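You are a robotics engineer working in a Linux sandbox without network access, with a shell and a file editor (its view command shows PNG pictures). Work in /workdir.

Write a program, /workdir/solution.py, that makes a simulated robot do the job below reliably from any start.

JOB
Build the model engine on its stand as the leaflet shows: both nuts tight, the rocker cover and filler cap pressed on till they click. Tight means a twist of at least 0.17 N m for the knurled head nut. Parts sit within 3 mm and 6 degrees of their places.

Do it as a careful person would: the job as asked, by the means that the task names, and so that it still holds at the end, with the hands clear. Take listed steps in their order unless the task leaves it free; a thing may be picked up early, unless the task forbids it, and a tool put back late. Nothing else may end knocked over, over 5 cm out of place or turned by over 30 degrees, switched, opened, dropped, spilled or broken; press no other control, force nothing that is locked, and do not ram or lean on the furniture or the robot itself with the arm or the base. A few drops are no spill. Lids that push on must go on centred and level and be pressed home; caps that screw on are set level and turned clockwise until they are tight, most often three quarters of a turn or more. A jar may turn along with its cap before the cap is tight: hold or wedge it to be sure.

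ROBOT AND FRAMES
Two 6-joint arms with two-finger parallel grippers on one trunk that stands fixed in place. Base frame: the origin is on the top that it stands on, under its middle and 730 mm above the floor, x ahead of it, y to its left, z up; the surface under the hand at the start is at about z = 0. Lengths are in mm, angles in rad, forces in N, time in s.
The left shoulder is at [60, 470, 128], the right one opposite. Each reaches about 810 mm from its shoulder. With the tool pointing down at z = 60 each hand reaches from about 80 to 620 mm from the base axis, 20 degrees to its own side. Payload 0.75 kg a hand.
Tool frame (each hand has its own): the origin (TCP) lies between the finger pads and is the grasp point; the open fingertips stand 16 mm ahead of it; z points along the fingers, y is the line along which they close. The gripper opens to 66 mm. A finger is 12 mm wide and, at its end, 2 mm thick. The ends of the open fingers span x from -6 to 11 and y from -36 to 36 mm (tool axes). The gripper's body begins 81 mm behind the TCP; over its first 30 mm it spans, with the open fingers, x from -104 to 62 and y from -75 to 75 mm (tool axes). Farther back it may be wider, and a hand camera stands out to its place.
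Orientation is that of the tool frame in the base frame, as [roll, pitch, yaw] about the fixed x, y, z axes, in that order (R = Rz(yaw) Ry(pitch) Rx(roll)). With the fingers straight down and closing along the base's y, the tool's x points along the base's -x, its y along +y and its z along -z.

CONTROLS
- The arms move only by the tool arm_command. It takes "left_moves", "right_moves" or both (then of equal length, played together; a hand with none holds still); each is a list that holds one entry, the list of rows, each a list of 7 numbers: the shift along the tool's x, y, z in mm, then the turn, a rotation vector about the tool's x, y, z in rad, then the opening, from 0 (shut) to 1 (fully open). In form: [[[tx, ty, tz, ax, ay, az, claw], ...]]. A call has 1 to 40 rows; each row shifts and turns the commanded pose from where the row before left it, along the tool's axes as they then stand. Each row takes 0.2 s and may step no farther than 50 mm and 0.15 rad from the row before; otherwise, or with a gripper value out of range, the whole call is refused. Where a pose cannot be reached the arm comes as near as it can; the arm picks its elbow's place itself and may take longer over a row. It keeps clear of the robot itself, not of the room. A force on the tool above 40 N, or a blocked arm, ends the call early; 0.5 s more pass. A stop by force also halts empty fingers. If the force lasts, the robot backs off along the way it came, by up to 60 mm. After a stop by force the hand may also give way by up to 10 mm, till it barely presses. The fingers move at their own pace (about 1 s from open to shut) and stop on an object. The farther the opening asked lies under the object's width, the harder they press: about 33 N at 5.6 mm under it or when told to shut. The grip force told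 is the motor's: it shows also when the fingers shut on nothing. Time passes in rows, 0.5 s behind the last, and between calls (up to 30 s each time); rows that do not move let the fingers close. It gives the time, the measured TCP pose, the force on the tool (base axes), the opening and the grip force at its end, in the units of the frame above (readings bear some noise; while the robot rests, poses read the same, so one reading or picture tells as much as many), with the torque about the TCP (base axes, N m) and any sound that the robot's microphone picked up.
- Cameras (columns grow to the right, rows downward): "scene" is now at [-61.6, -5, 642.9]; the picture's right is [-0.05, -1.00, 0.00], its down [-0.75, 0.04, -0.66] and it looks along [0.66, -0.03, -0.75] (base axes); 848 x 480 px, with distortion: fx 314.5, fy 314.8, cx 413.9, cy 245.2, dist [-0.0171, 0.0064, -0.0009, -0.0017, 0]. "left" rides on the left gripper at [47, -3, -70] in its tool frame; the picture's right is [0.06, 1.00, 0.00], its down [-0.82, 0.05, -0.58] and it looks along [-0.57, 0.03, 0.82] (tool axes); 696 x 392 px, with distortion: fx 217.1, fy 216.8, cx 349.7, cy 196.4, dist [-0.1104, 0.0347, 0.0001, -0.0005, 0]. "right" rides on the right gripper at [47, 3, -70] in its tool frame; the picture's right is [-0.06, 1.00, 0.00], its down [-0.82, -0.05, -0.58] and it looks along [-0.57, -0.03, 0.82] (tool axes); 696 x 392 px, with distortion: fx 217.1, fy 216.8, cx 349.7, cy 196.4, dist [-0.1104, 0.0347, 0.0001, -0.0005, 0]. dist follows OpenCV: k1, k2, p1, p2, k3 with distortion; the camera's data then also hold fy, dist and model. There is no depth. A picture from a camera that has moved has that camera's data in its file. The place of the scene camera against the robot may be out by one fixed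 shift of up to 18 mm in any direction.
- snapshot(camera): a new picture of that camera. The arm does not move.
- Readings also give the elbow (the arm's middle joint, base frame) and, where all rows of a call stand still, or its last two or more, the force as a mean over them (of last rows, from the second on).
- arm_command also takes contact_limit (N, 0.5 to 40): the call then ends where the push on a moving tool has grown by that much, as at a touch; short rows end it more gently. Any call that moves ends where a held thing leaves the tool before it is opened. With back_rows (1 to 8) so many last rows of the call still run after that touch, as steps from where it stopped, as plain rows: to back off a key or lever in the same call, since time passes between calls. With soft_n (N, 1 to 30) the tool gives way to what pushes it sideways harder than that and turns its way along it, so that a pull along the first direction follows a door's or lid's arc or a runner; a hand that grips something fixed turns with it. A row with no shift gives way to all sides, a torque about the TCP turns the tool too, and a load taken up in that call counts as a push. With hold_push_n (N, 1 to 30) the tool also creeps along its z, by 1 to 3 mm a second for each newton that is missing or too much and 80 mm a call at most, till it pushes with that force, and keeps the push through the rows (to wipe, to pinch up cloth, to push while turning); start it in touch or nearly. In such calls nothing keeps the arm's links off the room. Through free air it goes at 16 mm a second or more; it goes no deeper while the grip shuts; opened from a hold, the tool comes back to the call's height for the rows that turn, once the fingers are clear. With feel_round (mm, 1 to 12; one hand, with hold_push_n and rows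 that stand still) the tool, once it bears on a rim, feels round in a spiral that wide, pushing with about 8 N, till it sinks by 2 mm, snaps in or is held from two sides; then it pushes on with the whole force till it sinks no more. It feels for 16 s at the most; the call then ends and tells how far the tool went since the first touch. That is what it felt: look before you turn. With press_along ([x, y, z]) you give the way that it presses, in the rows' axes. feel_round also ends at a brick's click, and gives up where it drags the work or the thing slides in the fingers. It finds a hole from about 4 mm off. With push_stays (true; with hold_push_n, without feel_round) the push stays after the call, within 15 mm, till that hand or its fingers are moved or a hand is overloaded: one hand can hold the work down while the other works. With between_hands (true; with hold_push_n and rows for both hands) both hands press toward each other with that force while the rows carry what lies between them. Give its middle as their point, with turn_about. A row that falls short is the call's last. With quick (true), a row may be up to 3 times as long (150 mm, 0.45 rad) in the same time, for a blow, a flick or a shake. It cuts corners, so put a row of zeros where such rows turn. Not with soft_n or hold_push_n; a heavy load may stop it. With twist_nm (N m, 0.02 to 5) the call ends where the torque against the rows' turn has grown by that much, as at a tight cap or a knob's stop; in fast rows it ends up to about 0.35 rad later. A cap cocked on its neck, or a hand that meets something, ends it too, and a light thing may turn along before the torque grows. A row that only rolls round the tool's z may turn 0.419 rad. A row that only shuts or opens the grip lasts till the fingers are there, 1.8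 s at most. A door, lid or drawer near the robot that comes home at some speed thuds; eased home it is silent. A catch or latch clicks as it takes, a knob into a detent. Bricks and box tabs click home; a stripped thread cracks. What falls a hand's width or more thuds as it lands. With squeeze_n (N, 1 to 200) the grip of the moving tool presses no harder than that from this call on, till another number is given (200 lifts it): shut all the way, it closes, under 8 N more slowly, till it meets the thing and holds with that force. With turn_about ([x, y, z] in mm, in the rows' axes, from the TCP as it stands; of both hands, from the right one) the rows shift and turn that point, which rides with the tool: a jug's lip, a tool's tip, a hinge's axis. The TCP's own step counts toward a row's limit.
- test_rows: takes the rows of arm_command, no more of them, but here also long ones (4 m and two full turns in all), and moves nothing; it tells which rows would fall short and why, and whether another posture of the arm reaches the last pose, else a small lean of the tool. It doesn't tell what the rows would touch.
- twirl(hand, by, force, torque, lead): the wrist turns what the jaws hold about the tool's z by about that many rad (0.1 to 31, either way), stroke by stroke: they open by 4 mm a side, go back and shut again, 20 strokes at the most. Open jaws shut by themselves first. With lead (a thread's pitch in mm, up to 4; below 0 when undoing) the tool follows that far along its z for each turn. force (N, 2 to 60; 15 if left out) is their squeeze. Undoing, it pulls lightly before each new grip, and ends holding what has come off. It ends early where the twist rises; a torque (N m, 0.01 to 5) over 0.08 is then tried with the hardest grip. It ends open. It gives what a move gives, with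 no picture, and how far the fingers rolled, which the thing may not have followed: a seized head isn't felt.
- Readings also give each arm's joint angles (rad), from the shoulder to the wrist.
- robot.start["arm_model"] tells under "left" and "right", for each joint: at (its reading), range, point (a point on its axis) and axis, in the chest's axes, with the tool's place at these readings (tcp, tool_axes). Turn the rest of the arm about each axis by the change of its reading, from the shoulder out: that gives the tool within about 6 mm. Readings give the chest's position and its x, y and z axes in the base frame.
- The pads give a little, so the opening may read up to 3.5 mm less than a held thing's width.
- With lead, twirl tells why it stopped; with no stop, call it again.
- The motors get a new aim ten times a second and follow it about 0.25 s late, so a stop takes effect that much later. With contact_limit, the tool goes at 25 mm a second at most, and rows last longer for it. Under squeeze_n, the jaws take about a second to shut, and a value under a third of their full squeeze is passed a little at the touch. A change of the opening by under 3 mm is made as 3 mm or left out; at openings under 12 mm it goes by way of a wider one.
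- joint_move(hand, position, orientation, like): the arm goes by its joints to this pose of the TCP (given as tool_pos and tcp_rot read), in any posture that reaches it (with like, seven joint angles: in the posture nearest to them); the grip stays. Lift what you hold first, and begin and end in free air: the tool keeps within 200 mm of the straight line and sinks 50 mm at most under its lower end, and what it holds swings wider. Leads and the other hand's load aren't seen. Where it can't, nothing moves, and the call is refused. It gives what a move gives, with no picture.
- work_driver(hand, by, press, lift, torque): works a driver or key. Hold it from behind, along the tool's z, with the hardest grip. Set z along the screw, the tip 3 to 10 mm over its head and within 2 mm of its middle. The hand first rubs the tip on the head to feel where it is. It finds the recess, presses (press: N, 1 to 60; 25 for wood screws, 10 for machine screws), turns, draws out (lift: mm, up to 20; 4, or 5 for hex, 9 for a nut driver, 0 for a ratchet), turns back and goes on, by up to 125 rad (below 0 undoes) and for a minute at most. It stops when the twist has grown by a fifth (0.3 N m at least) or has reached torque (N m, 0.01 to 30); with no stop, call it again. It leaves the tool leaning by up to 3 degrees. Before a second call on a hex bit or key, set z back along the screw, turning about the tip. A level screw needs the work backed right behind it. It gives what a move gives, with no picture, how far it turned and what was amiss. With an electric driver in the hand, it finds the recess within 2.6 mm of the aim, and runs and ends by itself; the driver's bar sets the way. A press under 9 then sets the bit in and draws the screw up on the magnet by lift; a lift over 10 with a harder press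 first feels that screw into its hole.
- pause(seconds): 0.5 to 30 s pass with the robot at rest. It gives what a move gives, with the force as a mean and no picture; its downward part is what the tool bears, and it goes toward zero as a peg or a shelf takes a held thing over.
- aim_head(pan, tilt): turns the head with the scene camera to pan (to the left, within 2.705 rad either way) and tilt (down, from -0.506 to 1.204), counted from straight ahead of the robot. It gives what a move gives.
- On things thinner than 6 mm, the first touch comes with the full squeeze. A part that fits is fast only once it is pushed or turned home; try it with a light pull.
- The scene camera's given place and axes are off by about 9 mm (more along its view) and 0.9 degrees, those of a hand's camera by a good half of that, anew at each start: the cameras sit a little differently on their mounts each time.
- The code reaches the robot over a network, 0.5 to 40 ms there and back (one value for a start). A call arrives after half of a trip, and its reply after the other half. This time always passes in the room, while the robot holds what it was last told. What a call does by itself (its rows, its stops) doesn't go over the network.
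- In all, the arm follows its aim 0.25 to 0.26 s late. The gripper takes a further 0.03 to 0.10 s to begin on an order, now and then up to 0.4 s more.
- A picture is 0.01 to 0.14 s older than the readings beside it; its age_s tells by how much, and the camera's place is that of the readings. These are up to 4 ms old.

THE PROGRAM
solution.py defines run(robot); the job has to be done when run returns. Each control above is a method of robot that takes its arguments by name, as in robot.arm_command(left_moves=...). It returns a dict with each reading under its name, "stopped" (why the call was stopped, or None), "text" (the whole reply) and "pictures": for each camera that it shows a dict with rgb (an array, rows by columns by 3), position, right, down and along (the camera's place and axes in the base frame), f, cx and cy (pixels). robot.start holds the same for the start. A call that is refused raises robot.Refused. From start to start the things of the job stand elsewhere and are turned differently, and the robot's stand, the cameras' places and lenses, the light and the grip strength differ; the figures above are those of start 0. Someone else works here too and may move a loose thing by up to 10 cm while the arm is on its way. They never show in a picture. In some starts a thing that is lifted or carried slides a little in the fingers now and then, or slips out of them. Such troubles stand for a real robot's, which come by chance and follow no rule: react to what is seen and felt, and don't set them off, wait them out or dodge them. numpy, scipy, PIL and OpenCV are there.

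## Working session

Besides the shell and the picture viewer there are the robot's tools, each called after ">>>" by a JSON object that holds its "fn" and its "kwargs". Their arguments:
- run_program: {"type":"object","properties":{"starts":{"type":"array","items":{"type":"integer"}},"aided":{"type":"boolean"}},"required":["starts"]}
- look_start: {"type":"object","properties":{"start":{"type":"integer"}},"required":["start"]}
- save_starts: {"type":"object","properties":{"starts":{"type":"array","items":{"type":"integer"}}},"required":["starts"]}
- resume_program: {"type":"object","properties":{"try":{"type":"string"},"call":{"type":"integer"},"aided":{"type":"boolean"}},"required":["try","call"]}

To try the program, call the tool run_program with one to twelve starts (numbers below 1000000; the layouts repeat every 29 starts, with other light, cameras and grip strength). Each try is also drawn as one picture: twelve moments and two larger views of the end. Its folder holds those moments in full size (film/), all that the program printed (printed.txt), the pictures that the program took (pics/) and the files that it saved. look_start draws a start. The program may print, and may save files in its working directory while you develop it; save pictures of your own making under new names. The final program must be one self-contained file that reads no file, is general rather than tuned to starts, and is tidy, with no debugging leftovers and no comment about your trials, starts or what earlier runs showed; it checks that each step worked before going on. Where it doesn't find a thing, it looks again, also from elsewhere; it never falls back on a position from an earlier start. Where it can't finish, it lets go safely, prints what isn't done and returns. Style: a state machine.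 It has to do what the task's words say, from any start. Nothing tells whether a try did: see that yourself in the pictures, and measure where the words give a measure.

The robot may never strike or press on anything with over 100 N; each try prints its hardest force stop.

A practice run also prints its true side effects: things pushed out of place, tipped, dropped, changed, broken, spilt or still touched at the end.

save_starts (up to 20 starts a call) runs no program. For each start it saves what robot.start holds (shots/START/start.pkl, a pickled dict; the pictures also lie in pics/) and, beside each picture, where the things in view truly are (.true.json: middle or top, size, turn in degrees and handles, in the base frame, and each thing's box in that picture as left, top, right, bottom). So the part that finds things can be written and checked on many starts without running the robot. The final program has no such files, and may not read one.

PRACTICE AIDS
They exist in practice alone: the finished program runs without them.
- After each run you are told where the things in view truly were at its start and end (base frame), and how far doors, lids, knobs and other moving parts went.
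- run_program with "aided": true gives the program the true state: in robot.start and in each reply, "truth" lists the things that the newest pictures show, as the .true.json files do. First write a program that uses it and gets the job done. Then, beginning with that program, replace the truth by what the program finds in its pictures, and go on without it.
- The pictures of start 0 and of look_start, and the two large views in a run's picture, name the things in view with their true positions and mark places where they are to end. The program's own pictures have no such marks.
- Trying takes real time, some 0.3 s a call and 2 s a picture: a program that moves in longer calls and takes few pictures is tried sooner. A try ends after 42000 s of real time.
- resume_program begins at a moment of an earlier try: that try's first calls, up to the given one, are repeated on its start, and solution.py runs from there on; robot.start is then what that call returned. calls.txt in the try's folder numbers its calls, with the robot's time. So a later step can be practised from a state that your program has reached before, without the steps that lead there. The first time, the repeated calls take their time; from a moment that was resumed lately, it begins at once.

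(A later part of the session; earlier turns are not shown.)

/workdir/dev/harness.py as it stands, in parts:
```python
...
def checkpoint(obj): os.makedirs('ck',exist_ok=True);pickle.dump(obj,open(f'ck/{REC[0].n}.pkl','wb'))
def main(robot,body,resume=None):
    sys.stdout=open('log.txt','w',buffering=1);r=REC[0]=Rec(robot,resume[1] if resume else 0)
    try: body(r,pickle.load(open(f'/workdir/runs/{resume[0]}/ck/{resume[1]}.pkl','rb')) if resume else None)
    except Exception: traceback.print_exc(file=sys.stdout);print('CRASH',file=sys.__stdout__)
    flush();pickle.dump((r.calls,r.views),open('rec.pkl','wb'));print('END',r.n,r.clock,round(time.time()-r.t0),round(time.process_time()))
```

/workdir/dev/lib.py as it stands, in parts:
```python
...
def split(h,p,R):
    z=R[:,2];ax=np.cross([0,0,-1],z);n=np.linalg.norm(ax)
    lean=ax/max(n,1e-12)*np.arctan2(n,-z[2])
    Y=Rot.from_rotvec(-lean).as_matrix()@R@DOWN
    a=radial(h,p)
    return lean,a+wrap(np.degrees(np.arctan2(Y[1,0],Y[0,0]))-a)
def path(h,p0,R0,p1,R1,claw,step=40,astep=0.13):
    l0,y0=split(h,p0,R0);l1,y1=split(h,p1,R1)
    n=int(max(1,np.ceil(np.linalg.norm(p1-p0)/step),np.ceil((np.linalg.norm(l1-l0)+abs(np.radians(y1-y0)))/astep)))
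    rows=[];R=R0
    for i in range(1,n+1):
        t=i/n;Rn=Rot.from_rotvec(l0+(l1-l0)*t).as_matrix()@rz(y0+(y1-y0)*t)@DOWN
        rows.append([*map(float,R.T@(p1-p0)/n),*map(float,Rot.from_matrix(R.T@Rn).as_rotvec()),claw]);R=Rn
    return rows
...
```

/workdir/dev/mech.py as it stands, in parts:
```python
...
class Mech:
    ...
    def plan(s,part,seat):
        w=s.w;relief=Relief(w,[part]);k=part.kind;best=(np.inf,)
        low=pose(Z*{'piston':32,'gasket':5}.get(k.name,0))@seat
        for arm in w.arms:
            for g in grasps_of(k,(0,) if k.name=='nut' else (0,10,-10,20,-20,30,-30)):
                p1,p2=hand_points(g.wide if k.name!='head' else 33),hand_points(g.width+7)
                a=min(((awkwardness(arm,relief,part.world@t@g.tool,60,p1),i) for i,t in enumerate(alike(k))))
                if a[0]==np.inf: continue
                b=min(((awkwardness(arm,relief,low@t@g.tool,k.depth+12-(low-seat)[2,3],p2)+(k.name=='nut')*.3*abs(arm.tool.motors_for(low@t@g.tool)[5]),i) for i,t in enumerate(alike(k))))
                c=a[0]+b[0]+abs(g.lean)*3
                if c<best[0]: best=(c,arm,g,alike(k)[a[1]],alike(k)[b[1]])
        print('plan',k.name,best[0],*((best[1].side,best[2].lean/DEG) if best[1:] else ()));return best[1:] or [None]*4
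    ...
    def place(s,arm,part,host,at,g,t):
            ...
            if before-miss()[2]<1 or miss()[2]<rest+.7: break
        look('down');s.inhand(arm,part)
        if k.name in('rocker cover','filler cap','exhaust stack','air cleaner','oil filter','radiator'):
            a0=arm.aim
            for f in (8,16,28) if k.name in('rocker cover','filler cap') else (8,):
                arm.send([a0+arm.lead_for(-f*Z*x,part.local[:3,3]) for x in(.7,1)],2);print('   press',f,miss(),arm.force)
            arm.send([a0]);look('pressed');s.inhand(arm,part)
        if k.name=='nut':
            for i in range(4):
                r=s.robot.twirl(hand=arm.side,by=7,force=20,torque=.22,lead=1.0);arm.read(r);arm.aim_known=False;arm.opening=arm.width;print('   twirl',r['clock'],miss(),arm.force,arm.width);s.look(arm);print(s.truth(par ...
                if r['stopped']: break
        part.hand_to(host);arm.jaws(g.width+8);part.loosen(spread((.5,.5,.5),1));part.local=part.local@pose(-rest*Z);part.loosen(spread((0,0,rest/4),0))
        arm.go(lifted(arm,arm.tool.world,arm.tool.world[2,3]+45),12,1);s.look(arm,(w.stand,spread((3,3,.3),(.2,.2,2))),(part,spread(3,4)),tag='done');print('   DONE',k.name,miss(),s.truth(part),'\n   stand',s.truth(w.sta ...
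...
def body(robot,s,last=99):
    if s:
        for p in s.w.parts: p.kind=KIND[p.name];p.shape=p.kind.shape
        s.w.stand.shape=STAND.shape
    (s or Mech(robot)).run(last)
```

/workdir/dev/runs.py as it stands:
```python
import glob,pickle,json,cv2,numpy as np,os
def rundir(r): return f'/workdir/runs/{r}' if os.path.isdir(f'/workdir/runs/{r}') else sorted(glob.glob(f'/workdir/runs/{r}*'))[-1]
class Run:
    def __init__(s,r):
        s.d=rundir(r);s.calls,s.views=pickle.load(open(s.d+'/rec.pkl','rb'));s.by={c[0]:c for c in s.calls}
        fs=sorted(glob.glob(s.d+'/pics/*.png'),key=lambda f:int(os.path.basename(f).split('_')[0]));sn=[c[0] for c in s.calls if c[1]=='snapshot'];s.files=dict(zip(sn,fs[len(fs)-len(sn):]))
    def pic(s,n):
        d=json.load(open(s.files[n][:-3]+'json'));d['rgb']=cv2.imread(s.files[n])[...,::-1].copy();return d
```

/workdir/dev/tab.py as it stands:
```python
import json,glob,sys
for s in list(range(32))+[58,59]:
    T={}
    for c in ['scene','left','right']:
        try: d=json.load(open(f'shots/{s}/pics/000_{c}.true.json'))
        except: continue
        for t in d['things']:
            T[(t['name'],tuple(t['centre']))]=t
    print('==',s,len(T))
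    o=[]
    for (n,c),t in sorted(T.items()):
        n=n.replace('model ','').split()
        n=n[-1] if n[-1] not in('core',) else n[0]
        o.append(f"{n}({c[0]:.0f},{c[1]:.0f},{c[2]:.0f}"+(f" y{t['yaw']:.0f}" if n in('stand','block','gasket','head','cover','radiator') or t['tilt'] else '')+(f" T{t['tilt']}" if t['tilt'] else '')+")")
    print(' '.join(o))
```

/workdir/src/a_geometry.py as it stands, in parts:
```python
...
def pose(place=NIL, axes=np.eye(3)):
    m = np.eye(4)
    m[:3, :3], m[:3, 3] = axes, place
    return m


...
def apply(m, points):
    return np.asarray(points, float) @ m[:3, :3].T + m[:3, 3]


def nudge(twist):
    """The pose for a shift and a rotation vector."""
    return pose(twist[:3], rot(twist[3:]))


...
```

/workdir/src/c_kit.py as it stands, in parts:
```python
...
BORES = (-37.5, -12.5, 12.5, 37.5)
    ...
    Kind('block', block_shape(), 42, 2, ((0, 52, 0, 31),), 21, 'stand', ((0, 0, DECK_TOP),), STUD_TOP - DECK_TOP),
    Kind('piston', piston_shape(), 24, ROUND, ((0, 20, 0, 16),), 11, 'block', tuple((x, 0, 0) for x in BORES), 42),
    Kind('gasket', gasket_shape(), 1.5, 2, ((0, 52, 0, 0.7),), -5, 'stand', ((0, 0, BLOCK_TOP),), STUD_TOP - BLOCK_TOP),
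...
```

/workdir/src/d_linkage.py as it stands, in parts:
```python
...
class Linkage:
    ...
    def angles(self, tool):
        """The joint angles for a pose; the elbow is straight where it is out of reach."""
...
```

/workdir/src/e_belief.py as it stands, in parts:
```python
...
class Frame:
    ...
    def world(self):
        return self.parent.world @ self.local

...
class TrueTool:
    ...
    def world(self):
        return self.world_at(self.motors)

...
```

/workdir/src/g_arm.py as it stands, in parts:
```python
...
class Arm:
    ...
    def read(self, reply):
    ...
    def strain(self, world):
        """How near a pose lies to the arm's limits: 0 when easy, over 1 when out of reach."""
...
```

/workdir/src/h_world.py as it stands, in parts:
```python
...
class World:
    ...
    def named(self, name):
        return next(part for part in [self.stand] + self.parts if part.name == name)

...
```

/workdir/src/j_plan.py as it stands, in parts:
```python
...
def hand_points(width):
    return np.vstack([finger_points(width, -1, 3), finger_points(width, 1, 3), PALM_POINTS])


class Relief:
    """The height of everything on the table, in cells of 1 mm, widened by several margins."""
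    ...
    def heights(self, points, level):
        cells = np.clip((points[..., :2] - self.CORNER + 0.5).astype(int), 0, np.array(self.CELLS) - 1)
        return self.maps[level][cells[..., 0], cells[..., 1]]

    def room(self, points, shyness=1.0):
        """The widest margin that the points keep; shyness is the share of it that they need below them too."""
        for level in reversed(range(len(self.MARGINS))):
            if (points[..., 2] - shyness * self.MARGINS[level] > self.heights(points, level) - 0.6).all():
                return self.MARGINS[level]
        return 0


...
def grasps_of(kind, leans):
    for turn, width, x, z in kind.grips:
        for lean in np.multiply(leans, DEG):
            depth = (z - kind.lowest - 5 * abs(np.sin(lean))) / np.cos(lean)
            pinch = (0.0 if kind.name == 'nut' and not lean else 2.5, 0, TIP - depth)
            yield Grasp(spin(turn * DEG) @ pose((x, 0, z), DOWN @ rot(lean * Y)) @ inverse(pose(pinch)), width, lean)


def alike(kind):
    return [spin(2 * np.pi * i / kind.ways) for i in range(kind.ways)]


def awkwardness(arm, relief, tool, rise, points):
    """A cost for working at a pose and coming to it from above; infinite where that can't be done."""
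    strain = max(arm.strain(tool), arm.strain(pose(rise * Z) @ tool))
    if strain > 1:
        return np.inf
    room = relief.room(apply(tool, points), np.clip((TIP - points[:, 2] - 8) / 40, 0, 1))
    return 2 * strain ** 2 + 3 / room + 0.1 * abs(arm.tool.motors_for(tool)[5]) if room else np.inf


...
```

View /workdir/runs/012_start13/film.png

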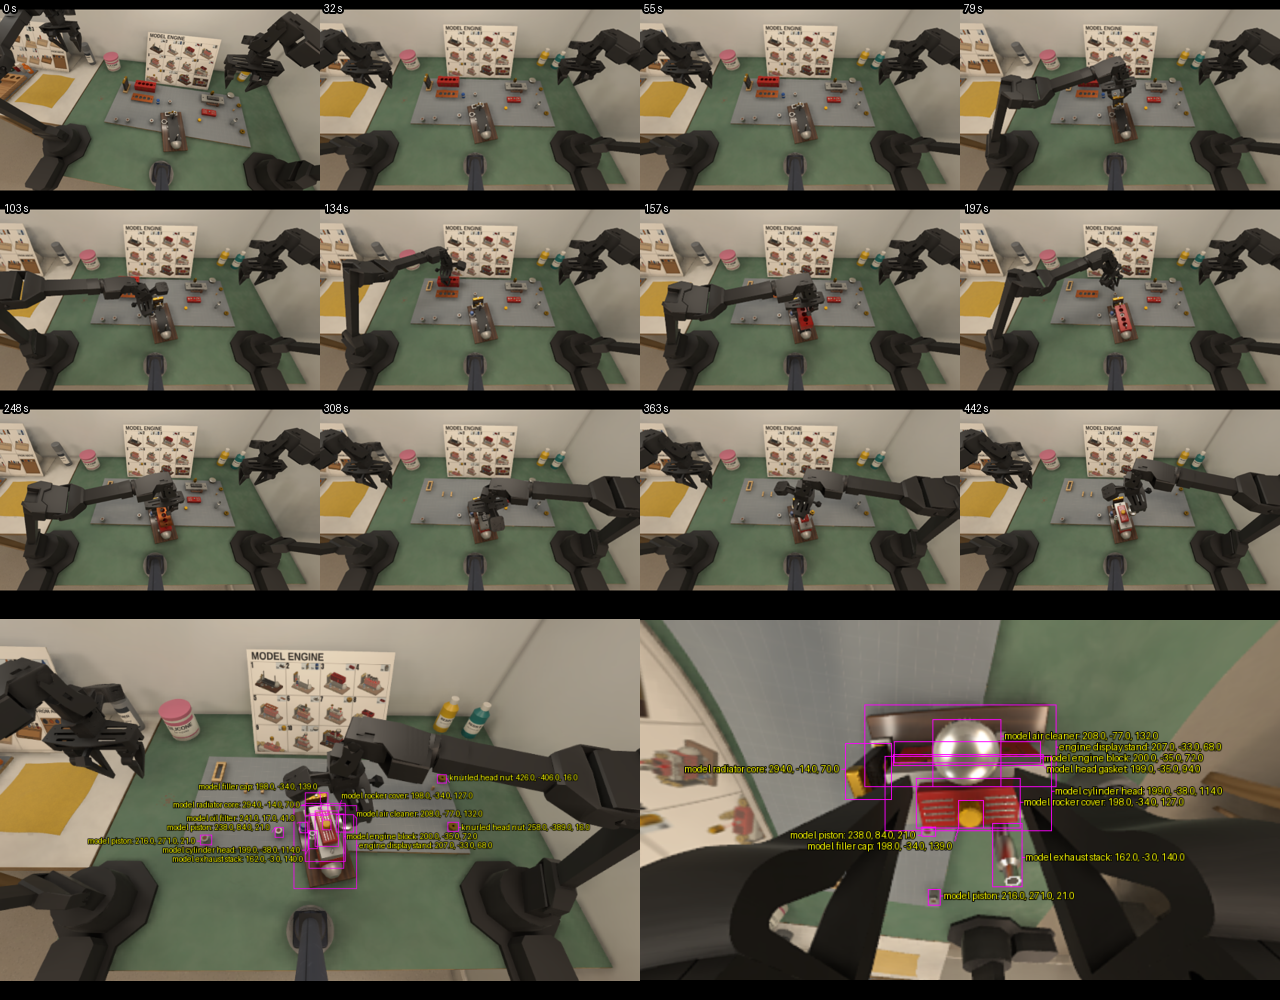

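```bash
cd /workdir && cat > dev/t_plan.py <<'E'
import sys;sys.path[:0]=['/workdir/dev','/workdir/src']
from mech import *
def load(r,n): return pickle.load(open(f'/workdir/runs/{r}/ck/{n}.pkl','rb'))
for r,n,name in (('012_start13',137,'piston'),('012_start13',268,'nut')):
    s=load(r,n);w=s.w;k=KIND[name];part=next(p for p in w.parts if p.name==name);relief=Relief(w,[part])
    for at in k.seats:
        seat=w.named(k.host).world@pose(at);low=pose(Z*{'piston':32}.get(name,0))@seat
        for arm in w.arms:
            for g in grasps_of(k,(0,20)):
                p1,p2=hand_points(g.wide),hand_points(g.width+7)
                sh=lambda p:np.clip((TIP - p[:, 2] - 8) / 40, 0, 1)
                print(name,at,arm.side,g.lean,'pick',min(arm.strain(part.world@t@g.tool) for t in alike(k)),max(relief.room(apply(part.world@t@g.tool,p1),sh(p1)) for t in alike(k)),
                  'place',min(arm.strain(pose(25*Z)@low@t@g.tool) for t in alike(k)),[relief.room(apply(low@t@g.tool,p2),sh(p2)) for t in alike(k)][::2], apply(low@g.tool,p2)[:,2].min(), relief.heights(low[:3,3]+(0,14,0),0))
E
OMP_NUM_THREADS=1 python3 dev/t_plan.py; grep -n "DONE\|plan\|heard" runs/012_start0/log.txt | cut -c1-200; python3 dev/tab.py | grep -o "stand([^)]*)" | tr '\n' ' '
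```

```text
piston (-37.5, 0, 0) left 0.0 pick 0.0 14 place 0.0 [0, 0, 0, 0, 0, 0, 0, 0, 0, 0, 0, 0] 93.20585738427692 95
piston (-37.5, 0, 0) left 0.3490658503988659 pick 0.0 14 place 0.0 [0, 0, 0, 0, 0, 0, 0, 0, 0, 0, 0, 0] 92.8113711208666 95
piston (-37.5, 0, 0) right 0.0 pick 5.113511763348933 14 place 0.0 [0, 0, 0, 0, 0, 0, 0, 0, 0, 0, 0, 0] 93.20585738427692 95
piston (-37.5, 0, 0) right 0.3490658503988659 pick 2.183029164685977 14 place 0.0 [0, 0, 0, 0, 0, 0, 0, 0, 0, 0, 0, 0] 92.8113711208666 95
piston (-12.5, 0, 0) left 0.0 pick 0.0 14 place 0.0 [0, 0, 0, 0, 0, 0, 0, 0, 0, 0, 0, 0] 93.84144992288887 95
piston (-12.5, 0, 0) left 0.3490658503988659 pick 0.0 14 place 0.0 [0, 0, 0, 0, 0, 0, 0, 0, 0, 0, 0, 0] 93.44696365947854 95
piston (-12.5, 0, 0) right 0.0 pick 5.113511763348933 14 place 0.0 [0, 0, 0, 0, 0, 0, 0, 0, 0, 0, 0, 0] 93.84144992288887 95
piston (-12.5, 0, 0) right 0.3490658503988659 pick 2.183029164685977 14 place 0.0 [0, 0, 0, 0, 0, 0, 0, 0, 0, 0, 0, 0] 93.44696365947854 95
piston (12.5, 0, 0) left 0.0 pick 0.0 14 place 0.0 [14, 0, 0, 0, 0, 0, 14, 0, 0, 0, 0, 0] 94.47704246150082 95
piston (12.5, 0, 0) left 0.3490658503988659 pick 0.0 14 place 0.0 [0, 0, 0, 0, 0, 0, 0, 0, 0, 0, 0, 0] 94.08255619809049 95
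piston (12.5, 0, 0) right 0.0 pick 5.113511763348933 14 place 0.0 [14, 0, 0, 0, 0, 0, 14, 0, 0, 0, 0, 0] 94.47704246150082 95
piston (12.5, 0, 0) right 0.3490658503988659 pick 2.183029164685977 14 place 0.0 [0, 0, 0, 0, 0, 0, 0, 0, 0, 0, 0, 0] 94.08255619809049 95
piston (37.5, 0, 0) left 0.0 pick 0.0 14 place 0.0 [7, 1, 0, 0, 0, 3, 7, 3, 0, 0, 0, 1] 95.11263500011276 95
piston (37.5, 0, 0) left 0.3490658503988659 pick 0.0 14 place 0.0 [7, 1, 0, 0, 0, 0, 7, 0, 0, 0, 0, 1] 94.71814873670243 95
piston (37.5, 0, 0) right 0.0 pick 5.113511763348933 14 place 0.0 [7, 1, 0, 0, 0, 3, 7, 3, 0, 0, 0, 1] 95.11263500011276 95
piston (37.5, 0, 0) right 0.3490658503988659 pick 2.183029164685977 14 place 0.0 [7, 1, 0, 0, 0, 0, 7, 0, 0, 0, 0, 1] 94.71814873670243 95
nut (-56.0, 0, 107.5) left 0.0 pick 15.14907493522609 14 place 0.046718869687829234 [0, 0, 0, 0, 0, 0, 0, 0, 0, 0, 0, 0] 118.30314759238604 120
nut (-56.0, 0, 107.5) left 0.3490658503988659 pick 12.11588151412166 14 place 0.0 [0, 0, 0, 0, 0, 0, 0, 0, 0, 0, 0, 0] 117.6026810826056 120
nut (-56.0, 0, 107.5) right 0.0 pick 0.0 14 place 0.0 [0, 0, 0, 0, 0, 0, 0, 0, 0, 0, 0, 0] 118.30314759238604 120
nut (-56.0, 0, 107.5) right 0.3490658503988659 pick 0.0 14 place 0.0 [0, 0, 0, 0, 0, 0, 0, 0, 0, 0, 0, 0] 117.6026810826056 120
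nut (56.0, 0, 107.5) left 0.0 pick 15.14907493522609 14 place 0.0 [0, 0, 0, 0, 0, 0, 0, 0, 0, 0, 0, 0] 116.19739470242052 120
nut (56.0, 0, 107.5) left 0.3490658503988659 pick 12.11588151412166 14 place 0.0 [0, 0, 0, 0, 0, 0, 0, 0, 0, 0, 0, 0] 115.49692819264008 120
nut (56.0, 0, 107.5) right 0.0 pick 0.0 14 place 0.0 [0, 0, 0, 0, 0, 0, 0, 0, 0, 0, 0, 0] 116.19739470242052 120
nut (56.0, 0, 107.5) right 0.3490658503988659 pick 0.0 14 place 0.0 [0, 0, 0, 0, 0, 0, 0, 0, 0, 0, 0, 0] 115.49692819264008 120
17:plan radiator 1.3615947464900775 left 0.0
52:   DONE radiator [ 1.   0.1 -3.4 -0.3  0.3  0.1] true [169.0, -70.0, 70.0] [25.0, 115.0] y23.0 T0 | me [170.8 -70.3  21.8] y23.7 T0.4 
55:plan oil filter inf
57:plan block 1.930552341346194 left 0.0
94:   DONE block [-0.1  0.3  0.4 -0.5  0.2 -0.4] true [258.0, -32.0, 74.0] [53.0, 95.0] y23.0 T0 | me [258.6 -31.6  53.4] y23.1 T0.5 
97:plan piston 0.7980380510953491 left 0.0
125:   DONE piston [-1.   4.1  7.1 14.8 -5.9  0. ] true [224.0, -46.0, 98.0] [86.0, 111.0] y-155.0 T1 | me [221.5 -42.8  60.8] y-171.5 T16.0 
128:plan piston 0.6115072037013851 left 0.0
159:   DONE piston [ 0.5 -1.3  0.5 -0.9 -0.4  0. ] true [247.0, -36.0, 97.0] [85.0, 110.0] y174.0 T2 | me [248.1 -37.   54.2] y173.6 T0.8 
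162:plan piston 2.328623246228584 left 29.999999999999996
190:   DONE piston [ 0.3  0.4  1.6  0.  -0.   0. ] true [270.0, -27.0, 75.0] [63.0, 87.0] y115.0 T0 | me [270.3 -25.6  55.3] y113.6 T0.2 
193:plan piston 0.8006880492434862 left 0.0
222:   DONE piston [-0.7 -1.3  0.2 -1.1  0.5 -0. ] true [271.0, -27.0, 75.0] [63.0, 87.0] y114.0 T0 | me [293.  -17.7  53.7] y22.9 T1.1 
225:plan gasket 3.6842280684641677 left 0.0
263:   DONE gasket [ 1.8 -0.3 19.5 -0.2 16.9  0.4] true [261.0, -31.0, 114.0] [95.0, 134.0] y-156.0 T17 | me [260.6 -30.8 114.6] y-156.0 T17.1 
266:plan head inf
268:plan nut inf
270:plan nut inf
272:plan rocker cover 0.7682963731998713 right 0.0
303:  [279] arm_command None {'heard': 'snap'}
309:   DONE rocker cover [-0.5  0.1 -0.9 -0.1  0.5 -0.2] true [434.0, -265.0, 41.0] [29.0, 53.0] y90.0 T0 | me [ 437.  -261.9   28.1] y90.4 T0.6 
312:plan filler cap 0.6700398486395044 right 0.0
343:  [314] arm_command None {'heard': 'snap'}
349:   DONE filler cap [ 0.4  1.   1.1 -0.5 -0.3 -0. ] true [435.0, -265.0, 53.0] [46.0, 60.0] y60.0 T0 | me [ 436.8 -262.3   46.6] y59.7 T0.9 
352:plan exhaust stack 0.44300292610048747 right 0.0
381:   DONE exhaust stack [ 0.1  0.2  0.3 -1.2 -0.2  0. ] true [396.0, -293.0, 55.0] [25.0, 85.0] y-45.0 T0 | me [ 398.9 -291.2   24.3] y-59.3 T1.1 
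384:plan air cleaner 1.037418811781063 right 0.0
416:   DONE air cleaner [ 1.  11.7  7.7  2.7  0.7  0. ] true [488.0, -264.0, 55.0] [44.0, 66.0] y-74.0 T4 | me [ 492.2 -263.6   44.4] y-74.0 T2.9 
stand(251,-35,70 y23) stand(362,-39,70 y-90) stand(261,-163,69 y-6 T1) stand(369,9,70 y-172) stand(352,-36,70 y-89) stand(259,-91,69 y-170 T1) stand(334,-77,70 y-161) stand(376,-32,70 y-179) stand(362,-39,70 y-90) stand(362,-39,70 y-90) stand(405,-30,70 y95) stand(390,-51,70 y-69) stand(362,-39,70 y-90) stand(207,-33,68 y-168 T1) stand(404,-19,70 y-99) stand(356,-42,70 y-90) stand(404,-28,70 y-84) stand(346,-30,70 y-92) stand(357,-45,70 y3) stand(343,-35,70 y-90) stand(379,-39,70 y56) stand(362,-35,70 y53) stand(280,-39,70 y-22) stand(288,-28,70 y17) stand(300,-32,70 y128) stand(349,-21,70 y-91) stand(362,-39,70 y-90) stand(352,-41,70 y-91) stand(266,-49,70 y56) stand(251,-35,70 y23) stand(362,-39,70 y-90) stand(261,-163,69 y-6 T1) stand(251,-35,70 y23) stand(362,-39,70 y-90) 
```

```bash
cd /workdir && python3 - <<'E'
import re
p='src/j_plan.py';s=open(p).read()
s=s.replace("room = relief.room(apply(tool, points), np.clip","room = relief.room(apply(tool, points) + 3 * Z, np.clip")
open(p,'w').write(s)
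p='src/c_kit.py';s=open(p).read()
s=s.replace("tuple((x, 0, 0) for x in BORES), 42)","tuple((x, 0, 10) for x in BORES), 32)")
open(p,'w').write(s)
p='dev/mech.py';s=open(p).read()
s=s.replace("{'piston':32,","{'piston':22,")
s=s.replace("""for i in range(4):
                r=s.robot.twirl(hand=arm.side,by=7,""","""for i in range(8):
                checkpoint(s);r=s.robot.twirl(hand=arm.side,by=3,""").replace("print('   twirl',r['clock'],","print(r['text']);print('   twirl',r['clock'],arm.motors,")
open(p,'w').write(s)
E
cat > solution.py <<'E'
import sys; sys.path[:0]=['/workdir/dev']
import harness,mech
def run(robot): harness.main(robot,lambda r,s:(setattr(s,'i',9),mech.body(r,s,11)),('012_start13',268))
E
```

```text
(no output)
```

>>> {"fn": "resume_program", "kwargs": {"try": "012_start13", "call": 268, "aided": true}}

```text
start 13: the program ran to its end; ended at 638 s after 83 calls; force stops 0; side effects: none; picture: runs/013_start13/film.png
truly, at the start (base frame, mm): engine display stand middle [207.0, -33.0, 68.0], turned -168.0 degrees; model engine block middle [472.0, 165.0, 30.0], turned -91.0 degrees; model piston middle [222.0, 209.0, 21.0], turned 7.0 degrees; model piston middle [378.0, 1.0, 21.0], turned 76.0 degrees; model piston middle [238.0, 84.0, 21.0], turned 61.0 degrees; model piston middle [216.0, 271.0, 21.0], turned 18.0 degrees; model head gasket middle [387.0, 167.0, 19.0], turned -91.0 degrees; model cylinder head middle [446.0, -251.0, 28.0], turned -91.0 degrees; model air cleaner middle [499.0, -370.0, 18.0], turned -10.0 degrees; model exhaust stack middle [298.0, -344.0, 39.0], turned -35.0 degrees; model radiator core middle [450.0, 284.0, 54.0], turned -91.0 degrees; model oil filter middle [370.0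, 70.0, 26.0], turned 15.0 degrees; knurled head nut middle [426.0, -406.0, 16.0], turned 161.0 degrees; knurled head nut middle [258.0, -389.0, 16.0], turned -164.0 degrees; model rocker cover middle [346.0, -224.0, 21.0], turned -91.0 degrees; model filler cap middle [292.0, -170.0, 16.0], turned 129.0 degrees
truly, at the end (base frame, mm): engine display stand middle [194.0, -26.0, 68.0], turned -174.0 degrees; model engine block middle [187.0, -27.0, 72.0], turned 5.0 degrees; model piston middle [200.0, -26.0, 73.0], turned 49.0 degrees; model piston middle [224.0, -24.0, 84.0], turned -146.0 degrees; model piston middle [239.0, 84.0, 21.0], turned 61.0 degrees; model piston middle [216.0, 271.0, 21.0], turned 18.0 degrees; model head gasket middle [186.0, -27.0, 94.0], turned 5.0 degrees; model cylinder head middle [186.0, -31.0, 114.0], turned -175.0 degrees; model air cleaner middle [499.0, -370.0, 18.0], turned -10.0 degrees; model exhaust stack middle [298.0, -344.0, 39.0], turned -35.0 degrees; model radiator core middle [283.0, -18.0, 70.0], turned 5.0 degrees; model oil filter middle [234.0, 19.0, 41.0], turned -24.0 degrees; knurled head nut middle [232.0, -38.0, 126.0], turned 71.0 degrees; knurled head nut middle [129.0, -33.0, 123.0], turned 103.0 degrees; model rocker cover middle [347.0, -224.0, 21.0], turned -91.0 degrees; model filler cap middle [292.0, -170.0, 16.0], turned 129.0 degrees
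```

```bash
cd /workdir && cut -c1-260 runs/013_start13/log.txt | grep -v "^left\|^chest\|^head\|^right_j\|^right_e" | head -190
```

```text
=== step 9 at call 268
plan nut 0.902966521883934 right 0.0
  [270] over look nut:53,0.76,1.0  cover:35,0.85,2.5
  [272] near look nut:53,0.88,1.2
   miss [  0.4   0.7 -22.6  -0.1  -0.5  -0.3]
  [274] at look nut:53,0.89,0.8
   miss [-0.4 -0.6 -4.6 -0.2 -0.2 -0. ]
   miss [-0.2 -1.8 -0.9  0.2 -0.1  0.6] [ 1.5 -0.5  1.6]
   miss [ 0.3 -0.8 -0.8 -0.2  0.   0.1] [0.6 0.6 2. ]
   width 20.3 33.1 325.5
  [278] shut look nut:33,0.92,1.0
   inhand [-1.1 -0.2 -0.1  0.2 -0.2  0. ] 20.3 [ 0.4 -0.1  1.5] true [427.0, -406.0, 16.0] [9.0, 23.0] y166.0 T0 | me [ 428.6 -406.5    9.5] y161.1 T0.3
  [280] lifted look nut:33,0.95,0.4  cover:18,0.91,0.5
   inhand [-1.3 -0.2  0.   0.1 -0.1  0. ] 20.3 [-0.7  0.3 -3.4] true [426.0, -406.0, 50.0] [43.0, 57.0] y166.0 T0 | me [ 428.  -406.9   43.5] y161.3 T0.4
  [282] hover look nut:33,0.91,0.6 stand:27,0.57,0.9 head:156,0.82,1.8
   inhand [-1.1 -0.2 -0.   0.4  0.   0. ] 20.3 [-1.9 -5.6 -1.9] true [252.0, -23.0, 163.0] [156.0, 171.0] y-178.0 T1 | me [251.9 -24.2 158.6] y177.2 T1.0
  [284] 9 look nut:33,0.83,0.4 stand:18,0.76,1.3 head:123,0.76,1.3
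   miss [-0.5 -1.3 26.  -0.1  0.1 -0. ]
  [286] 3 look nut:33,0.67,0.2 stand:16,0.70,0.8 head:101,0.71,0.9
   miss [ 0.7  0.3 16.7 -0.1  0.1 -0. ] true [252.0, -23.0, 137.0] [130.0, 144.0] y-178.0 T2 | me [251.9 -23.9 132. ] y177.3 T1.2
   trim [-0.2  0.5 16.8 -0.1  0.2 -0. ]
   trim [-0.2  0.5 16.8 -0.1  0.2 -0. ]
   trim [ 0.2 -1.4 16.9 -0.7  0.1 -0. ]
   trim [ 0.2 -0.6 17.  -0.4  0.1 -0. ]
   trim [-1.9  1.2 17.2  0.   0.7 -0. ]
   [292] down to 8.5 [-2.   1.  17.  -0.4  1.  -0. ] [ 0.5  1.2 13.3]
   [293] down to 6.5 [-2.2  0.7 17.  -1.1  1.5 -0. ] [-0.3  0.6 15.1]
  [294] entered look nut:33,0.66,0.2 stand:16,0.75,1.1 head:94,0.71,0.8
true [254.0, -22.0, 137.0] [129.0, 145.0] y-178.0 T3 | me [254.  -23.2 132. ] y177.4 T2.5
   [295] down to -1.5 [-3.2 -0.5 15.5 -2.3  2.2 -0. ] [-0.5 -1.6 17.7]
   [296] down to -1.5 [-4.7 -1.2 14.7 -3.4  3.  -0. ] [-0.5 -2.5 17.4]
  [297] down look nut:34,0.61,2.0 stand:16,0.68,0.7 head:89,0.68,0.5
   inhand [-1.3 -0.1 -0.4  0.4  0.2  0. ] 20.3 [-0.5 -2.5 17.4] true [255.0, -20.0, 137.0] [128.0, 145.0] y-176.0 T6 | me [256.7 -20.9 130.1] y177.1 T5.1
  [298] twirl the grip shut on nothing {'fingers rolled': 1.955, 'strokes': 4}
clock: 387.6
right_tool_pos: [253.5, -27.8, 136.3]
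right_tcp_rot: [3.134, -0.063, 1.276]
right_wrist_force: [0.2, 1.1, 1.6]
right_mean force: [-0.35, 0.59, 1.18]
right_moment: [0.02, -0.09, 0.0]
right_width: 5.3
right_finger_force: 20.4
fingers rolled: 1.955
strokes: 4
stopped: the grip shut on nothing
   twirl 387.6 [ 1.2  0.6  1.1 -0.   1.4  3. ] [ 0.3  2.   0.9 -4.1  1.4 -0.1] [0.2 1.1 1.6] 5.3
  [299]  look stand:109,0.78,0.5 diator:81,0.59,3.4 block:15,0.84,0.8 head:83,0.71,3.7
true [247.0, -40.0, 126.0] [110.0, 142.0] y79.0 T45 | me [252.1 -25.1 116.7] y39.7 T4.7 true [207.0, -33.0, 68.0] [5.0, 131.0] y-167.0 T1 | me [208.1 -33.9   7.1] y-167.3 T1.1
  [303] done look stand:112,0.79,0.4 nut:54,0.30,2.1! diator:65,0.51,2.3 block:15,0.94,1.6 head:162,0.63,1.7
   DONE nut [ 1.2  1.4  1.4 -4.   1.8 -0.1] true [247.0, -40.0, 126.0] [110.0, 142.0] y79.0 T45 | me [252.  -25.  116.8] y39.7 T4.8 
   stand true [207.0, -33.0, 68.0] [5.0, 131.0] y-167.0 T1 | me [208.1 -33.8   7.1] y-167.3 T1.1 391.9
=== step 10 at call 303
plan nut 3.4078674577048287 right 0.0
  [305] over look nut:53,0.73,0.9
  [307] near look nut:53,0.82,0.6
   miss [ -0.5   1.3 -18.3   0.1  -0.   -0.5]
  [309] at look nut:53,0.85,0.3
   miss [ 1.1 -0.5 -2.6  0.   0.2  0. ]
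   miss [ 0.2 -0.6 -0.4  0.1  0.2  0.4] [1.4 0.3 2.5]
   miss [ 0.2 -0.6 -0.4  0.1  0.2  0.4] [1.4 0.3 2.5]
   width 21.9 33.2 401.2
  [312] shut look nut:36,0.87,0.5
   inhand [-0.6  0.  -0.9 -0.  -0.3 -0. ] 21.9 [-0.9 -0.1  2.5] true [258.0, -389.0, 16.0] [9.0, 23.0] y-164.0 T1 | me [ 259.  -390.4    9.4] y-164.4 T0.1
  [314] lifted look nut:36,0.92,0.0
   inhand [-0.6  0.  -0.9 -0.  -0.3 -0. ] 21.9 [-1.2  1.5 -3.6] true [257.0, -389.0, 51.0] [43.0, 58.0] y-163.0 T0 | me [ 258.3 -390.2   44. ] y-164.3 T0.2
  [316] hover look nut:36,0.89,0.7 stand:89,0.78,0.6 diator:64,0.72,1.8 block:22,0.90,1.1 head:204,0.65,3.8
   inhand [-0.8 -0.  -0.6 -0.1 -0.6 -0. ] 21.9 [-1.2 -5.6 -2. ] true [145.0, -45.0, 158.0] [151.0, 166.0] y-77.0 T2 | me [145.6 -47.7 154.3] y-77.8 T0.8
  [318] 9 look nut:36,0.87,0.1 stand:72,0.81,0.7 diator:54,0.71,1.4 block:21,0.96,1.0 head:186,0.61,2.9
   miss [-1.8 -0.6 22.6 -0.1 -0.  -0. ]
  [320] 3 look nut:36,0.86,0.3 stand:71,0.79,0.6 diator:57,0.74,1.6 block:21,0.95,1.2 head:178,0.60,2.5
   miss [-0.4 -0.5 16.6 -0.2 -0.  -0. ] true [143.0, -45.0, 134.0] [127.0, 142.0] y-77.0 T2 | me [143.6 -47.1 130.1] y-77.8 T1.0
   trim [ 0.4  0.6 15.5  0.4 -0.1 -0. ]
   trim [ 0.2  0.7 13.8  0.5  0.  -0. ]
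   trim [ 0.2  0.7 13.8  0.5  0.1 -0. ]
   trim [ 0.2  0.7 13.8  0.5  0.1 -0. ]
   trim [ 0.4  0.8 12.5  0.5  0.1 -0. ]
   [326] down to 8.5 [ 0.6  0.7  8.4  0.6 -0.  -0. ] [ 0.3 -0.6  4. ]
  [327] entered look nut:35,0.85,1.1 stand:65,0.82,0.5 diator:57,0.69,0.7 block:20,0.93,0.4 head:162,0.60,1.9
true [143.0, -47.0, 127.0] [119.0, 134.0] y-76.0 T1 | me [143.1 -49.1 122.4] y-77.6 T1.3
   [328] down to -1.5 [ 4.7 -0.5  6.   0.4 -0.1  0. ] [-2.8 -4.3 15.3]
   [329] down to -1.5 [ 7.  -1.4  4.7  0.4  0.1  0. ] [-1.4 -3.7 14. ]
   [330] down to -1.5 [ 6.9 -1.5  4.7  0.3  0.1  0. ] [-1.2 -2.3 14.7]
  [331] down look nut:35,0.84,0.9 stand:53,0.77,2.7 diator:53,0.62,4.4 block:19,0.90,0.3 head:170,0.35,1.6!
   inhand [-0.4  0.  -1.  -0.2 -0.5 -0. ] 22.0 [-1.2 -2.3 14.7] true [136.0, -46.0, 124.0] [116.0, 132.0] y-76.0 T5 | me [137.5 -48.6 117. ] y-77.7 T1.0
  [332] twirl None {'fingers rolled': 3.002, 'strokes': 2}
clock: 428.0
right_tool_pos: [139.1, -48.7, 132.2]
right_tcp_rot: [3.131, 0.03, 1.993]
right_wrist_force: [-0.6, 0.8, 1.7]
right_mean force: [0.25, 0.58, 2.89]
right_moment: [-0.1, -0.05, 0.04]
right_width: 35.0
right_finger_force: 0.1
fingers rolled: 3.002
strokes: 2
   twirl 428.0 [ 1.4  0.5  1.3 -0.   1.4  2.6] [ 5.5 -1.5 -0.9  1.1  0.8 -0. ] [-0.6  0.8  1.7] 35.0
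  [333]  look stand:79,0.70,0.8 diator:35,0.77,2.8 head:124,0.64,2.5
true [143.0, -46.0, 126.0] [119.0, 134.0] y118.0 T1 | me [137.8 -48.  112.1] y111.3 T2.3 true [207.0, -33.0, 68.0] [5.0, 131.0] y-168.0 T1 | me [207.9 -33.6   7.1] y-167.4 T1.1
  [334] twirl None {'fingers rolled': 2.042, 'strokes': 3}
clock: 493.2
right_tool_pos: [127.7, -39.4, 136.1]
right_tcp_rot: [-3.124, 0.026, 2.145]
right_wrist_force: [-3.5, 0.0, 1.5]
right_mean force: [-2.95, -0.11, 1.0]
right_moment: [-0.08, -0.03, 0.01]
right_width: 64.8
right_finger_force: 0.0
fingers rolled: 2.042
strokes: 3
   twirl 493.2 [ 1.4  0.5  1.3 -0.   1.4  2.4] [ 14.9 -13.    3.    1.2  -0.5  -0. ] [-3.5  0.   1.5] 64.8
  [335]  look stand:88,0.26,1.3! head:136,0.24,4.5!
true [135.0, -34.0, 126.0] [119.0, 133.0] y44.0 T1 | me [126.  -38.3 116.1] y119.6 T1.5 true [200.0, -27.0, 68.0] [5.0, 131.0] y-174.0 T1 | me [207.9 -33.6   7.1] y-167.4 T1.1
  [336] twirl None {'fingers rolled': 3.002, 'strokes': 3}
clock: 517.6
right_tool_pos: [134.0, -39.2, 135.7]
right_tcp_rot: [-3.129, 0.033, 2.292]
right_wrist_force: [0.2, -1.5, -0.8]
right_mean force: [-0.12, -0.66, -0.67]
right_moment: [0.05, -0.07, 0.05]
right_width: 33.6
right_finger_force: 0.0
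fingers rolled: 3.002
strokes: 3
   twirl 517.6 [ 1.4  0.5  1.3 -0.   1.4  2.3] [  8.4 -11.8   2.5   1.4   0.2  -0. ] [ 0.2 -1.5 -0.8] 33.6
  [337]  look stand:79,0.23,2.7! head:87,0.15,2.3!
true [133.0, -36.0, 125.0] [118.0, 133.0] y-123.0 T1 | me [132.6 -38.1 115.7] y128.0 T2.0 true [198.0, -28.0, 68.0] [4.0, 131.0] y-173.0 T1 | me [207.9 -33.6   7.1] y-167.4 T1.1
  [338] twirl None {'fingers rolled': 3.002, 'strokes': 3}
clock: 540.0
right_tool_pos: [134.1, -38.5, 135.8]
right_tcp_rot: [-3.127, 0.028, 2.436]
right_wrist_force: [0.6, 2.8, 0.8]
right_mean force: [0.73, 2.1, 0.26]
right_moment: [-0.09, -0.02, 0.06]
right_width: 32.7
right_finger_force: 0.0
fingers rolled: 3.002
strokes: 3
   twirl 540.0 [ 1.4  0.5  1.3 -0.   1.4  2.1] [  8.1 -12.6   2.6   1.2   0.3  -0. ] [0.6 2.8 0.8] 32.7
  [339]  look stand:78,0.26,2.4! block:23,0.08,1.1! head:111,0.18,3.2!
true [132.0, -36.0, 125.0] [117.0, 132.0] y67.0 T1 | me [132.7 -37.3 115.9] y136.3 T1.9 true [197.0, -28.0, 68.0] [4.0, 131.0] y-173.0 T1 | me [207.9 -33.6   7.1] y-167.4 T1.1
  [340] twirl None {'fingers rolled': 3.002, 'strokes': 3}
clock: 562.0
right_tool_pos: [134.2, -37.9, 135.3]
right_tcp_rot: [-3.126, 0.021, 2.597]
right_wrist_force: [0.3, 4.7, 0.4]
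right_mean force: [0.68, 3.92, 1.21]
right_moment: [-0.04, 0.03, 0.02]
right_width: 32.7
right_finger_force: 0.2
fingers rolled: 3.002
strokes: 3
   twirl 562.0 [ 1.4  0.5  1.3 -0.   1.4  2. ] [  7.8 -13.3   2.1   0.8   0.3  -0. ] [0.3 4.7 0.4] 32.7
  [341]  look stand:82,0.20,2.0! head:114,0.14,2.4!
true [132.0, -36.0, 124.0] [117.0, 132.0] y-105.0 T1 | me [132.9 -36.5 115.4] y145.5 T1.6 true [197.0, -28.0, 68.0] [4.0, 131.0] y-173.0 T1 | me [207.9 -33.6   7.1] y-167.4 T1.1
  [342] twirl None {'fingers rolled': 3.002, 'strokes': 3}
clock: 584.1
right_tool_pos: [134.0, -37.6, 135.6]
right_tcp_rot: [-3.114, 0.021, 2.754]
right_wrist_force: [0.5, 4.2, 0.7]
right_mean force: [0.62, 4.02, 1.1]
right_moment: [-0.02, 0.06, 0.02]
right_width: 32.7
right_finger_force: 0.0
fingers rolled: 3.002
strokes: 3
   twirl 584.1 [ 1.4  0.5  1.3 -0.   1.4  1.8] [  8.  -13.5   2.4   1.2   0.2  -0. ] [0.5 4.2 0.7] 32.7
  [343]  look stand:66,0.09,1.8! head:133,0.17,3.4!
true [132.0, -35.0, 124.0] [117.0, 131.0] y84.0 T1 | me [132.7 -36.3 115.6] y154.5 T1.8 true [197.0, -28.0, 68.0] [4.0, 131.0] y-173.0 T1 | me [207.9 -33.6   7.1] y-167.4 T1.1
  [344] twirl None {'fingers rolled': 3.002, 'strokes': 3}
clock: 606.5
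right_tool_pos: [133.8, -38.0, 136.0]
right_tcp_rot: [-3.108, 0.014, 2.92]
right_wrist_force: [-0.6, -2.5, -0.6]
right_mean force: [-0.2, -2.16, -0.15]
right_moment: [-0.07, -0.03, 0.03]
right_width: 32.7
right_finger_force: 0.1
fingers rolled: 3.002
strokes: 3
   twirl 606.5 [ 1.4  0.5  1.3 -0.   1.4  1.6] [  8.3 -13.2   2.8   1.2   0.   -0. ] [-0.6 -2.5 -0.6] 32.7
  [345]  look stand:55,0.07,2.0! head:138,0.19,3.8!
true [131.0, -35.0, 123.0] [116.0, 131.0] y-84.0 T1 | me [132.5 -36.7 116. ] y164.0 T1.7 true [196.0, -27.0, 68.0] [4.0, 131.0] y-173.0 T1 | me [207.9 -33.6   7.1] y-167.4 T1.1
  [346] twirl None {'fingers rolled': 3.002, 'strokes': 2}
clock: 633.9
right_tool_pos: [120.7, -34.5, 137.8]
right_tcp_rot: [-3.101, 0.038, 2.026]
right_wrist_force: [-3.4, -4.1, -0.8]
right_mean force: [-3.16, -4.49, -0.36]
right_moment: [-0.09, 0.12, 0.0]
right_width: 65.4
```

```bash
cd /workdir && cat > dev/t_trim.py <<'E'
import sys;sys.path[:0]=['/workdir/dev','/workdir/src']
from mech import *
from runs import Run
R=Run(sys.argv[1]);s=pickle.load(open(sorted(glob.glob(R.d+'/ck/*.pkl'))[0],'rb'))
for a in s.w.arms:
    cmd=None;last=None
    for n,name,k,r,_,_ in R.calls:
        if name=='snapshot': continue
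        if name=='joint_move' and k['hand']==a.side: cmd=pose(k['position'],Rotation.from_euler('xyz',k['orientation']).as_matrix())
        elif name=='arm_command' and a.side+'_moves' in k and cmd is not None:
            rows=k[a.side+'_moves'][0]
            for row in rows: cmd=cmd@nudge(np.array(row[:6]))
        else: continue
        a.read(r);q=a.linkage.angles(cmd)
        if last is not None and name=='arm_command' and any(int(x.split('-')[0])<=n<=int(x.split('-')[1]) for x in sys.argv[2:]): print(n,len(rows),'dcmd',(q-last[0])*1e3,'dq',(a.motors-last[1])*1e3,'lead',(q-a.motors)*1e3,f"{r['clock']-last[2]:.1f}")
        last=q,a.motors,r['clock']
E
OMP_NUM_THREADS=1 python3 dev/t_trim.py 012_start13 43-52 76-85 154-159 182-189 251-258
```

```text
43 4 dcmd [  7.9 -31.   89.   -5.8 -81.3  -0.1] dq [  1.   -9.4  84.6  -8.6 -78.2  -7.2] lead [  4.  -39.   -3.5   4.9   0.   -0.2] 1.4
45 3 dcmd [  2.1   2.4  17.7   7.3 -17.1   6.5] dq [  1.   -5.4  31.1   7.9 -26.6  -0. ] lead [  5.2 -31.1 -16.9   4.2   9.6   6.4] 1.5
47 1 dcmd [-0.  -0.  -0.   2.  -2.3  1.9] dq [ 0.3  0.4 -0.8 -0.   0.3  0.4] lead [  4.8 -31.5 -16.1   6.2   7.    7.9] 1.0
48 1 dcmd [-0.   0.   0.  -0.2  2.   3.1] dq [ 0.4  1.4 -3.3 -0.6  7.9  2.6] lead [  4.5 -33.  -12.8   6.7   1.1   8.4] 0.7
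49 1 dcmd [-0.  -0.  -0.  -0.6 -4.2  1.5] dq [ 1.   0.2 -4.7 -0.   4.3  1.5] lead [  3.5 -33.2  -8.1   6.1  -7.5   8.4] 0.7
50 1 dcmd [-0.  -0.  -0.  -7.5 -0.6  1.5] dq [-0.6  0.3 -0.5  0.3 -7.6  4.4] lead [  4.1 -33.5  -7.7  -1.6  -0.5   5.4] 0.8
51 1 dcmd [ 0.   0.   0.  -0.3  5.5 -9.4] dq [ 0.2 -0.2  0.3 -4.2  3.9  0.2] lead [  3.9 -33.3  -8.    2.2   1.1  -4.1] 0.7
52 6 dcmd [  0.6  -2.   30.   -0.  -32.5   1.1] dq [  2.   -2.3  25.2   0.8 -28.1  -2.7] lead [  2.4 -33.   -3.2   1.4  -3.3  -0.3] 1.8
76 5 dcmd [ -5.2  24.8  39.9   4.5 -68.2  -6.3] dq [ -4.3  24.   40.1   7.2 -72.2  -4.5] lead [-5.1 -7.6 -0.3  1.1 -2.6  0.4] 1.8
78 3 dcmd [ -1.7   9.1   8.6  -1.5 -16.5  -1.6] dq [ -3.6   7.3  12.9   3.4 -18.1  -6.3] lead [-3.3 -5.8 -4.6 -3.9 -0.9  5.1] 1.5
80 1 dcmd [ 0.  -0.7 -0.   2.  -4.7 -0.5] dq [ 1.1  3.3 -1.3 -2.4  1.2  3.1] lead [-4.4 -9.8 -3.4  0.4 -6.8  1.6] 0.9
81 1 dcmd [ 0.  -0.  -0.   3.7 -2.2 -2.6] dq [0. 0. 0. 0. 0. 0.] lead [-4.4 -9.8 -3.4  4.1 -9.  -1. ] 0.8
82 1 dcmd [ 0.  -0.  -0.   1.2 -2.4 -0.8] dq [ 0.2 -0.4  0.8  3.2 -1.2 -0.2] lead [ -4.6  -9.5  -4.2   2.1 -10.3  -1.5] 0.7
83 1 dcmd [ 0.  -0.  -0.  -7.5 -2.9  6. ] dq [ -0.4   0.8  -0.6  -0.3 -10.   -3.3] lead [ -4.2 -10.2  -3.7  -5.1  -3.1   7.8] 0.7
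84 1 dcmd [ 0.   0.   0.  -0.2  7.1 -1. ] dq [-0.6 -0.5  1.7 -5.9 -2.3  3.5] lead [-3.6 -9.7 -5.3  0.7  6.2  3.3] 0.8
85 5 dcmd [  1.   13.5  12.   -4.8 -26.2   6.3] dq [ 1.3  0.4  4.1 -1.5 -9.7  3.5] lead [ -3.9   3.4   2.6  -2.6 -10.3   6.1] 1.5
154 4 dcmd [ -3.7  -2.2  26.6   9.4 -26.8  -4.8] dq [ -1.9  -1.7  27.3   5.3 -32.   -6. ] lead [ -6.7 -34.8  -1.2   7.1   0.2  -7.8] 1.6
156 1 dcmd [ 0.   0.  -0.5 -0.1  7.9  1.3] dq [-0.3 -1.7  6.3  1.6  9.7 -1. ] lead [ -6.4 -33.   -8.    5.5  -1.6  -5.5] 1.0
157 1 dcmd [  0.   -0.   -0.    1.5 -11.6  -3.1] dq [-0.8 -0.6  0.6  4.5 -8.7 -1.3] lead [ -5.6 -32.4  -8.7   2.4  -4.5  -7.3] 0.7
158 1 dcmd [ 0.  -0.  -0.  -4.  -1.2 -0.2] dq [-0.2 -1.4  2.4 -0.6 -2.7 -1.3] lead [ -5.4 -31.1 -11.   -1.   -2.9  -6.2] 0.7
159 5 dcmd [  1.3  27.3  30.6   0.3 -24.1  -3.6] dq [ -0.3   7.8  21.5   1.9 -24.3  -3.9] lead [ -3.8 -11.5  -1.9  -2.6  -2.8  -5.8] 1.6
182 5 dcmd [ 10.2  27.5  23.9 -13.3 -23.9   9.2] dq [ 12.    1.   37.9 -19.4 -34.4   2.8] lead [  4.3  -3.8 -11.9   3.3   6.5   4. ] 1.7
184 1 dcmd [ 0.  -0.  -0.   2.1 -6.3 -2.9] dq [0.  4.8 2.3 3.3 0.6 0.1] lead [  4.2  -8.5 -14.2   2.1  -0.3   1. ] 1.1
185 1 dcmd [ 0.  -0.  -0.  -7.5 -4.8 -6.5] dq [-0.   6.7 -8.5 -4.3  2.8  0.3] lead [  4.2 -15.2  -5.6  -1.1  -7.9  -5.7] 0.7
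186 1 dcmd [ 0.  -0.  -0.   6.2  2.1 -0.3] dq [0. 0. 0. 0. 0. 0.] lead [  4.2 -15.2  -5.6   5.1  -5.9  -6.1] 0.8
187 1 dcmd [ 0.  -0.  -0.   1.6 -1.5 -0.3] dq [0. 0. 0. 0. 0. 0.] lead [  4.2 -15.2  -5.7   6.7  -7.3  -6.4] 0.7
188 1 dcmd [ 0.  -0.  -0.   1.6 -1.5 -0.3] dq [ 0.5 -1.2  2.7  6.3 -6.3 -2.5] lead [  3.8 -14.   -8.3   1.9  -2.5  -4.3] 0.7
189 3 dcmd [ 0.4  0.5  9.7 -0.2 -9.9 -3.4] dq [ 0.1  1.8 -3.5 -0.1  2.2 -1.3] lead [  4.  -15.3   4.9   1.7 -14.7  -6.5] 1.2
251 3 dcmd [ -8.9  -4.7  19.3 -10.1 -20.4 -11.9] dq [  0.6   1.1  15.4  -4.5 -13.5  -8. ] lead [ -0.8 -25.   17.8  -3.1  -8.3  -1.7] 1.4
253 1 dcmd [ 0.   0.  -2.1  2.1  6.5 12.2] dq [-0.6 -1.3  2.  -3.3  0.7  1.7] lead [ -0.2 -23.6  13.7   2.3  -2.6   8.9] 0.9
254 1 dcmd [ 0.  -0.  -0.   6.  -2.8  0.8] dq [-0.1 -0.5  1.1  2.9 -1.   9.6] lead [ -0.1 -23.1  12.6   5.5  -4.4  -0. ] 0.8
255 1 dcmd [-0.  -0.  -0.   1.6 -2.6 -9. ] dq [ 0.1  1.1 -2.   2.2  1.1 -0.1] lead [ -0.2 -24.2  14.6   4.8  -8.1  -8.9] 0.7
256 1 dcmd [ 0.  -0.  -0.  -0.2 -0.5 -4.7] dq [ 0.2  0.9 -1.   2.5  1.7 -7. ] lead [ -0.5 -25.1  15.6   2.1 -10.3  -6.7] 0.7
257 1 dcmd [ 0.  -0.  -0.  -6.3 -1.2 -0.5] dq [ 0.6 -1.4  2.2 -2.3 -4.6  0.8] lead [ -1.  -23.7  13.5  -1.9  -6.9  -7.9] 0.8
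258 6 dcmd [ -0.3   8.   28.2   0.2 -32.2  -0.1] dq [ -0.9  -2.7  14.1   1.6 -24.9  -0.9] lead [ -0.4 -13.   27.6  -3.2 -14.2  -7. ] 1.7
```

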